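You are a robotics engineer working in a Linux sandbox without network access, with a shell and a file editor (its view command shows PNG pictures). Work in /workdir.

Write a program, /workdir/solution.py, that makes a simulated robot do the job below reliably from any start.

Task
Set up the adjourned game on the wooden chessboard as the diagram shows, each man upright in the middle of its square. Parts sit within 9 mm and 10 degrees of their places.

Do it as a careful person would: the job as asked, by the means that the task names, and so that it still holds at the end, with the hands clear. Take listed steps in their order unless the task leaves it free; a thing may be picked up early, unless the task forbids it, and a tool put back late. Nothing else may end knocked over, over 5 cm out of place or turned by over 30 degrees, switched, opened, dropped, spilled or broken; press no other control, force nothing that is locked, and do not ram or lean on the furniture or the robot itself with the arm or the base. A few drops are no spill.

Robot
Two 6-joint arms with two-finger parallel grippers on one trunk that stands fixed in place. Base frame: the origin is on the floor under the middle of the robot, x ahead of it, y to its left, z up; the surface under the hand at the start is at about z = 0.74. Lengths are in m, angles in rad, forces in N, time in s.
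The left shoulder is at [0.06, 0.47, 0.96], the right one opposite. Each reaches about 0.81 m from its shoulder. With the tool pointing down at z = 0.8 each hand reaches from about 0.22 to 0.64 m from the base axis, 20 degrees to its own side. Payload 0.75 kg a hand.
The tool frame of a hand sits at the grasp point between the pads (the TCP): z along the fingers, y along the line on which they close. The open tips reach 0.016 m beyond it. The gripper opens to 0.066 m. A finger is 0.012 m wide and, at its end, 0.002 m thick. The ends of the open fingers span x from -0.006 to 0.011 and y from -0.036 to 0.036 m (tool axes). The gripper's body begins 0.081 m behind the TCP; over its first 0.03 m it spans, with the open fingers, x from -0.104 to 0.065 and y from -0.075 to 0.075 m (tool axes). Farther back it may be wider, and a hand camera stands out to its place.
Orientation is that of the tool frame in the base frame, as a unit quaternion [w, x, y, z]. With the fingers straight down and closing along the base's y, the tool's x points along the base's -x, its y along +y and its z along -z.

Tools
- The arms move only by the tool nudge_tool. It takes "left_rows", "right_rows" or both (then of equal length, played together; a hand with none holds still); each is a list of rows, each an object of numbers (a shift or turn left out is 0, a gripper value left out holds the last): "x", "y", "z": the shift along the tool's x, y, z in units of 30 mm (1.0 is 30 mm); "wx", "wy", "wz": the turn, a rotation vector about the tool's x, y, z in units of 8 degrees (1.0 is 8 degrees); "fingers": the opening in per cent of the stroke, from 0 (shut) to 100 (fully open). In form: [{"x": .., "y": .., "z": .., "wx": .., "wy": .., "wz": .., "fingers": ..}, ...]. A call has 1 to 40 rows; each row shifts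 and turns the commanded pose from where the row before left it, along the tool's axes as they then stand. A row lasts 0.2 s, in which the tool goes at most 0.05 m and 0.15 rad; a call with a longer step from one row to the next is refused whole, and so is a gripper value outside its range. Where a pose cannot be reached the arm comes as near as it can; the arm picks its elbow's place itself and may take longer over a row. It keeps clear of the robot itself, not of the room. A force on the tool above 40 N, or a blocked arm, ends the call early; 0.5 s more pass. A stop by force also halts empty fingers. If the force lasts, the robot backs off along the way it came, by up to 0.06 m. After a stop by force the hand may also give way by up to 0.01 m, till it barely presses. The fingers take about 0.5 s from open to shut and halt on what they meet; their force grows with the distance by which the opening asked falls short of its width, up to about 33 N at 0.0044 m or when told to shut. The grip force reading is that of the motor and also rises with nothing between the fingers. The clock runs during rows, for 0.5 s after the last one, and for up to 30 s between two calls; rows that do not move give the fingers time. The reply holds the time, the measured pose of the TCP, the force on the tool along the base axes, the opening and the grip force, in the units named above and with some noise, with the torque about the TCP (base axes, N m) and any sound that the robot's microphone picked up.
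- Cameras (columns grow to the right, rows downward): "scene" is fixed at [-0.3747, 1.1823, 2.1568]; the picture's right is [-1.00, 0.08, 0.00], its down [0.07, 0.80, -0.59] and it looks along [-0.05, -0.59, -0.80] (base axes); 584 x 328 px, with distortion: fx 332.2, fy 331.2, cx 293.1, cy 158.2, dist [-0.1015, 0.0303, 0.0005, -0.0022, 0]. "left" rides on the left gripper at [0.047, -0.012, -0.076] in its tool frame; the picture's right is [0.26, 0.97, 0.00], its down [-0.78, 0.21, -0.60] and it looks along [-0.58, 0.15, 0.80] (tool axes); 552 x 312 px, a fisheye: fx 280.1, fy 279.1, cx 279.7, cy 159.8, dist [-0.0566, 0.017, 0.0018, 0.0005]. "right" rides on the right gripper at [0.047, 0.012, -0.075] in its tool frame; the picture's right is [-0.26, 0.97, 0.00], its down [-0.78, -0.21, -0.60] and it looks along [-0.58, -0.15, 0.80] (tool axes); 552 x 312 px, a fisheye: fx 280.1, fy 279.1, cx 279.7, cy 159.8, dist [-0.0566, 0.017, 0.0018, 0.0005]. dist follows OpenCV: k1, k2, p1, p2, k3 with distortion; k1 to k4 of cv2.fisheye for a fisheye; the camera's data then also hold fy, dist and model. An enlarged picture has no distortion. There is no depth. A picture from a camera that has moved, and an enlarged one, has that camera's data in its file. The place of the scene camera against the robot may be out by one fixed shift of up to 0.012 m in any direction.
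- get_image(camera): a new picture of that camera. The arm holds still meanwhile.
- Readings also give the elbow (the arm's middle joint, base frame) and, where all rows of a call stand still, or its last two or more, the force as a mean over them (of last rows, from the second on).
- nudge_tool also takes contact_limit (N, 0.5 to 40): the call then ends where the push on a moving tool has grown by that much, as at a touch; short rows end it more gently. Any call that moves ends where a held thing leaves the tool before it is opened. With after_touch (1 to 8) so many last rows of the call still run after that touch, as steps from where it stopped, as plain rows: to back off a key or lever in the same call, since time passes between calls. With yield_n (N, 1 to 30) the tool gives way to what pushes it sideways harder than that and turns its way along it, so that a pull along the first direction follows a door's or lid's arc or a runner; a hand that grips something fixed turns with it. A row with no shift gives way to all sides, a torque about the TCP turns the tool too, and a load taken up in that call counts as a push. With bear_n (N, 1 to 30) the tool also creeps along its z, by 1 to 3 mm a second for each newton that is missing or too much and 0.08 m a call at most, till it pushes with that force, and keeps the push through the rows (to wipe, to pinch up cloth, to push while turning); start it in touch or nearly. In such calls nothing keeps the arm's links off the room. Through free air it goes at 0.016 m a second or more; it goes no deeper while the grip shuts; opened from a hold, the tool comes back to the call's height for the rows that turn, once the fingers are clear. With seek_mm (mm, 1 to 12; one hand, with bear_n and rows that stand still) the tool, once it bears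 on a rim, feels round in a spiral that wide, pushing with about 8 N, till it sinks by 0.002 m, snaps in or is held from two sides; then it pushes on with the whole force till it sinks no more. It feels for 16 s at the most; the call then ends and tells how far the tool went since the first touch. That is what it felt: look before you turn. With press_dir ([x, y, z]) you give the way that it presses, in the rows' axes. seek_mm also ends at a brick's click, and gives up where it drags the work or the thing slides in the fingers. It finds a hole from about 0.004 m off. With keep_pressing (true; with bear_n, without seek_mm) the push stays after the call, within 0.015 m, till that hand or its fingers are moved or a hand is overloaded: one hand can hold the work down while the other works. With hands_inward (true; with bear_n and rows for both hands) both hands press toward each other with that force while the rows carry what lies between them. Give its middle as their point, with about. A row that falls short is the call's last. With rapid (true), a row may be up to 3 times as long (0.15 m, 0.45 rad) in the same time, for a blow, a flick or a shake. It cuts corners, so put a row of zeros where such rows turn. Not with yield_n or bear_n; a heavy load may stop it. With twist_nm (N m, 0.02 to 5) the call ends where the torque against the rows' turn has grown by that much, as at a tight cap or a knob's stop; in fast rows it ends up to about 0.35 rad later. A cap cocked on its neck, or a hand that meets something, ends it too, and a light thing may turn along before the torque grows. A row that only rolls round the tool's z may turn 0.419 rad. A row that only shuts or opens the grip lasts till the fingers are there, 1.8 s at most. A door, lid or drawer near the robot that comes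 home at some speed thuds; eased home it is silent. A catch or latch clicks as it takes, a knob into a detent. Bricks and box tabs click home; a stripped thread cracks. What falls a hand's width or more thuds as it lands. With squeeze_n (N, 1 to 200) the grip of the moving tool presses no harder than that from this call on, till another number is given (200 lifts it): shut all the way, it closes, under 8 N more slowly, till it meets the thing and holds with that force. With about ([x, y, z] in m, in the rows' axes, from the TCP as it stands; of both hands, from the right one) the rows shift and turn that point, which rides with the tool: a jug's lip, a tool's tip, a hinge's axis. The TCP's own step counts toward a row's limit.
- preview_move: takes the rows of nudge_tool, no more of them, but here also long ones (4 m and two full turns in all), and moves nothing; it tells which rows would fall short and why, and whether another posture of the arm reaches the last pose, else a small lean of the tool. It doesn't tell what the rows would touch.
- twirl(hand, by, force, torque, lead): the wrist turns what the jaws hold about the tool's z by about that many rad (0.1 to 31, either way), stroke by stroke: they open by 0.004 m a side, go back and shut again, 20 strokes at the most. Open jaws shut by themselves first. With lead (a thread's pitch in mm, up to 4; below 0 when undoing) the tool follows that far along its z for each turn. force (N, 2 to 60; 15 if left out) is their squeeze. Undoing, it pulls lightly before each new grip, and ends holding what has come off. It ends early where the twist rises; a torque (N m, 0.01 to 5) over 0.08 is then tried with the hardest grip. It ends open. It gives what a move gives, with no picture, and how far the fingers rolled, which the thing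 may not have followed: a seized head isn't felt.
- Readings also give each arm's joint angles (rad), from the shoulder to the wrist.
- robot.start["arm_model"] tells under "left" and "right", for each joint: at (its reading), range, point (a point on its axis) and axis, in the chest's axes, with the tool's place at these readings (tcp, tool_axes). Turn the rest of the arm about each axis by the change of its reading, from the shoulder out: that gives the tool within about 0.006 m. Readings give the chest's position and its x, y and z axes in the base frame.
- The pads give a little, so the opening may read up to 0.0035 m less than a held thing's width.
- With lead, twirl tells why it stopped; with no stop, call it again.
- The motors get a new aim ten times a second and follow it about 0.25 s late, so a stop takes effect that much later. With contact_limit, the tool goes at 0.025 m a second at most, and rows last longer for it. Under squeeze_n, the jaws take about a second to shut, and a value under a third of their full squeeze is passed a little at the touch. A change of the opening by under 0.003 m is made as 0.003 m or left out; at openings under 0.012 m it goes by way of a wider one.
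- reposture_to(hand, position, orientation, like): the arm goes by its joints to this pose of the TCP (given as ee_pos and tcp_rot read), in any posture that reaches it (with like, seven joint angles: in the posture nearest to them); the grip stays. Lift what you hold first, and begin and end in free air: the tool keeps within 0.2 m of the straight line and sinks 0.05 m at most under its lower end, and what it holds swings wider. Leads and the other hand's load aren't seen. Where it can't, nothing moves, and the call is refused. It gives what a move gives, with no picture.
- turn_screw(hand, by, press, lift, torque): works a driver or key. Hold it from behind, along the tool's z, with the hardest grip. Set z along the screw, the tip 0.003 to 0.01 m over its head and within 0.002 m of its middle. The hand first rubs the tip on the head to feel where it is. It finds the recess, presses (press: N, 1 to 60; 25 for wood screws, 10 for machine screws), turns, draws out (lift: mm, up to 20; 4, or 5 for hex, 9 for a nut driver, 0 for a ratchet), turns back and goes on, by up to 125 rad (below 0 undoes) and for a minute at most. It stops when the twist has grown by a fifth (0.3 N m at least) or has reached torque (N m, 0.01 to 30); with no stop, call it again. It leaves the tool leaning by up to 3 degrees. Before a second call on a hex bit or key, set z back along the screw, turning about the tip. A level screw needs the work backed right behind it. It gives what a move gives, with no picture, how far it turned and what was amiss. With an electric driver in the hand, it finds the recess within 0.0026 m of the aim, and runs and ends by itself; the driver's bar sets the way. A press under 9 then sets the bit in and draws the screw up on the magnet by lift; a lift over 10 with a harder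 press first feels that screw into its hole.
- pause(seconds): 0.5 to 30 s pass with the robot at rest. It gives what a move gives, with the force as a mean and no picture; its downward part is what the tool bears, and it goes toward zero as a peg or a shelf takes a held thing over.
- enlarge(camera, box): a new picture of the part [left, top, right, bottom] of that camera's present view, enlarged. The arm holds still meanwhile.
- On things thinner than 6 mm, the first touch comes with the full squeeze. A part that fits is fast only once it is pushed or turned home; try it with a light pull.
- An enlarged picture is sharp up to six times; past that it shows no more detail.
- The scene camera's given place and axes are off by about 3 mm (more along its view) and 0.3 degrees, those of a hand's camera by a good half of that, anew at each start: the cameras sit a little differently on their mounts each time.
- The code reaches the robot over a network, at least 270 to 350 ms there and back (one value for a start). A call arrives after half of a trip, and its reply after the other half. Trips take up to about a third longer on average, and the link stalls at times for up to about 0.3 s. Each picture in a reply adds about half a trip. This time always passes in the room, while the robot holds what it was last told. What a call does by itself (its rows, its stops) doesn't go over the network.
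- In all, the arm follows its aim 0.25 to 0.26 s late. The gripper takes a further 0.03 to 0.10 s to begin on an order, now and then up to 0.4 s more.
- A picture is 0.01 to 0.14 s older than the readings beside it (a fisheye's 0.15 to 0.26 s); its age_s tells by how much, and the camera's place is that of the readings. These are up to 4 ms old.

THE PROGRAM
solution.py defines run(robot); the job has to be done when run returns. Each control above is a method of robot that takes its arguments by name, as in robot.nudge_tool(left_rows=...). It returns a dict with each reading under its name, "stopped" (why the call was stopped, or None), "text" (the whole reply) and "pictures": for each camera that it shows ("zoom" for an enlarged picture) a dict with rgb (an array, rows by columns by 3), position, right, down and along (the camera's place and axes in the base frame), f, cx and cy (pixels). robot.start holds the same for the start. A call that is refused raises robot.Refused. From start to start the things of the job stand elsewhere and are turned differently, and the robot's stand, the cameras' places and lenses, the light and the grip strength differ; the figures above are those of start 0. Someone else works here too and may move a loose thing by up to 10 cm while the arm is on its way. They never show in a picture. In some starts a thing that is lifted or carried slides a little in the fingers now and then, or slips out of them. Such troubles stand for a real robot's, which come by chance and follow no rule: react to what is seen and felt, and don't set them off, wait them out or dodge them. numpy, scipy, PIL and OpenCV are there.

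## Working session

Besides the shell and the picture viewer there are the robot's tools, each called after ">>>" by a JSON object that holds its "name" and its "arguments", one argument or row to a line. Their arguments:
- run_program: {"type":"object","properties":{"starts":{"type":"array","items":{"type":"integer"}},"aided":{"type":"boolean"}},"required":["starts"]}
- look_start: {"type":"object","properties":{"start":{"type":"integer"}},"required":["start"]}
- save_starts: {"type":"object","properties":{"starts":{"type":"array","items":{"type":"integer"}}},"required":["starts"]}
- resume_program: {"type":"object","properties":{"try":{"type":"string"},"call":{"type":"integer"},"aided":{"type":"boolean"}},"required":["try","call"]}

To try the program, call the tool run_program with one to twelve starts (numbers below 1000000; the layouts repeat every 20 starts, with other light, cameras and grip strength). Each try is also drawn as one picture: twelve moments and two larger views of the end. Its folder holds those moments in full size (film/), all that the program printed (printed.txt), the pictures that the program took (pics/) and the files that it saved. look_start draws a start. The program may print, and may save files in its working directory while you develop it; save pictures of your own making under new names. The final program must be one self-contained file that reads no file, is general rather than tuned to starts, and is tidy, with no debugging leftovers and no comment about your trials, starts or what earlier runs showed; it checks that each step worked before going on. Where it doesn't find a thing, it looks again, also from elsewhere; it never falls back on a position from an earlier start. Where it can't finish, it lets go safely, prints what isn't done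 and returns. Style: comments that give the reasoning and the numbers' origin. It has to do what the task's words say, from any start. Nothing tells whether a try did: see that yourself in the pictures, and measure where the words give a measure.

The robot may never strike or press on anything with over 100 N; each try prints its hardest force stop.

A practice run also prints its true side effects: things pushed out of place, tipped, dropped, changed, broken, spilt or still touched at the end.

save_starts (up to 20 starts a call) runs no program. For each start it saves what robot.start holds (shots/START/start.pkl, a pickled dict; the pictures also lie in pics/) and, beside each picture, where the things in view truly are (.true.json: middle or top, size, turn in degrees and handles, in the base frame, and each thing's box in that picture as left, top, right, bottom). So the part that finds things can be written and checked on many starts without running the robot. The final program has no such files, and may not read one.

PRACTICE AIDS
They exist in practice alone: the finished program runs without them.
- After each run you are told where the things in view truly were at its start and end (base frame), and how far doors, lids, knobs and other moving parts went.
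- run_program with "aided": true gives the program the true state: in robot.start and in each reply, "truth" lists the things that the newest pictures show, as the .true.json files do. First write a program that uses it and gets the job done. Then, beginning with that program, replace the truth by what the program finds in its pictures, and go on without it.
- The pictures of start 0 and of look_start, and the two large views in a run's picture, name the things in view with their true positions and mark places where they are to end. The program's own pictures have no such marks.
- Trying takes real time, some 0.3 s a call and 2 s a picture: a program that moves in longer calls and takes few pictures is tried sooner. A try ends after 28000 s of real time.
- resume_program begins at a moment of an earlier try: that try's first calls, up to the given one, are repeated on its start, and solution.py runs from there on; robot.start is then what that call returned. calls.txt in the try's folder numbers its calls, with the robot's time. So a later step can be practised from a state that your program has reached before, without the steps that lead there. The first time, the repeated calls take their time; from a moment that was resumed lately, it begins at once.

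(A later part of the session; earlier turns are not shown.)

View /workdir/out/ends27.png

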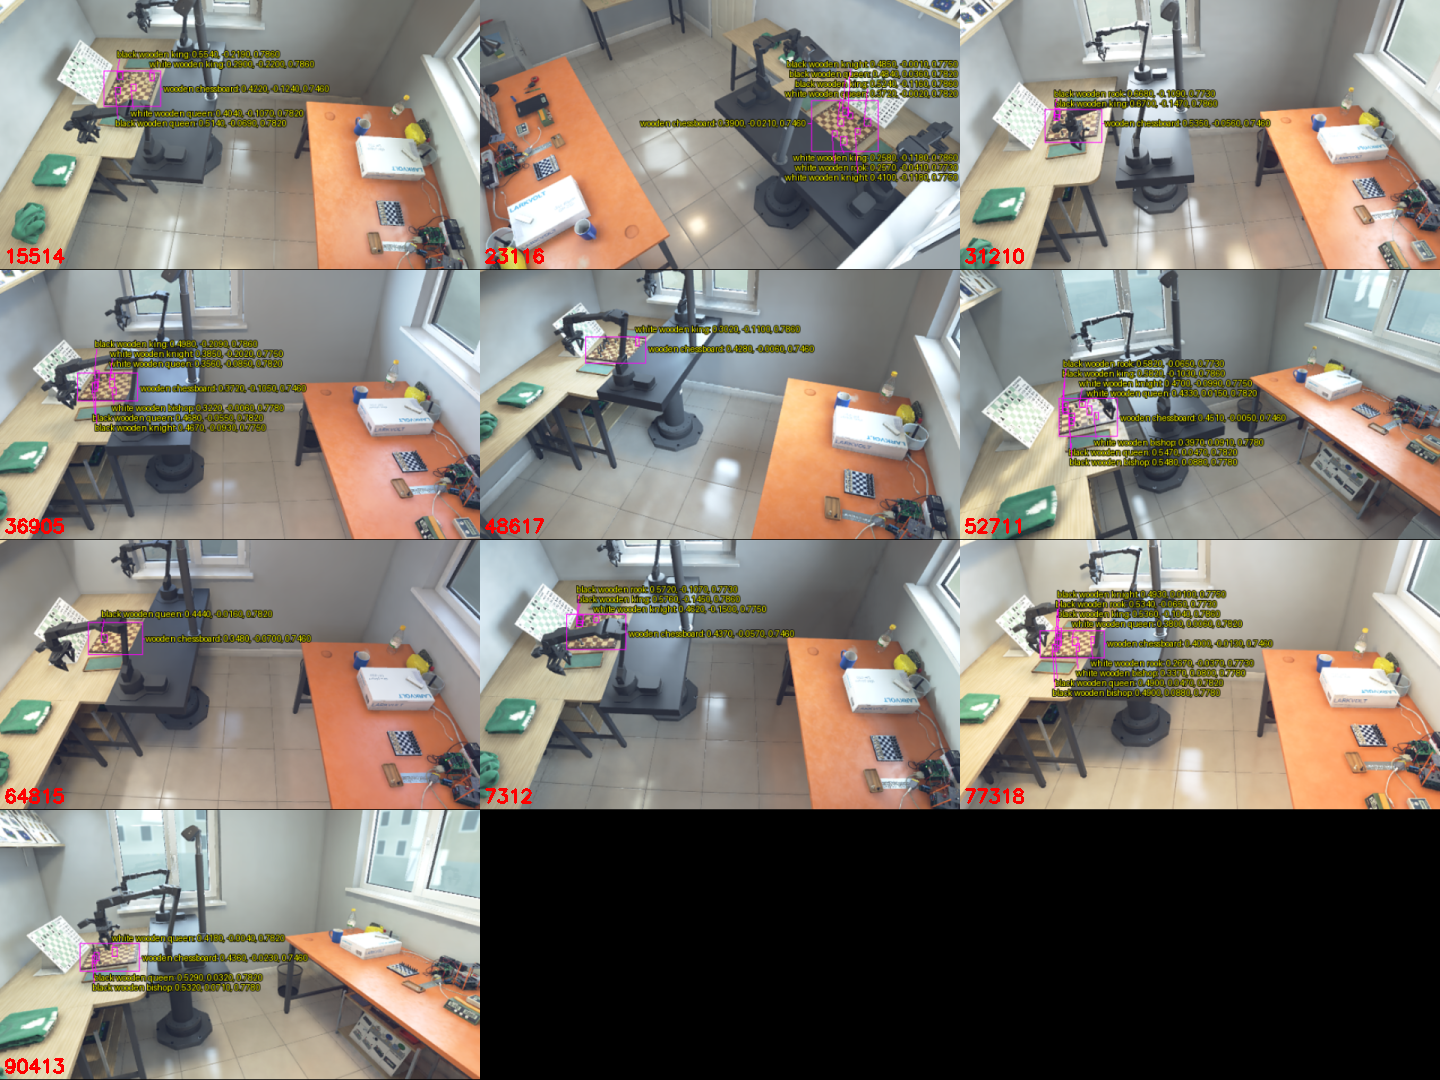

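```bash
cd /workdir && grep -c "STOPPED.*left the tool" runs/02[0346]_*/notes.txt | grep -v ":0"; grep -h STOPPED runs/02[0346]_*/notes.txt | grep -vc "left the tool"; grep -l "Not done" runs/02[03467]_*/printed.txt; ls -d runs/02[0346]_* | wc -l; md5sum solution.py
```

```text
runs/020_start113/notes.txt:3
runs/023_start210/notes.txt:1
runs/026_start3408/notes.txt:1
runs/026_start8004/notes.txt:1
0
32
a0766843cc4c4ab24be40d663404c533  solution.py
```

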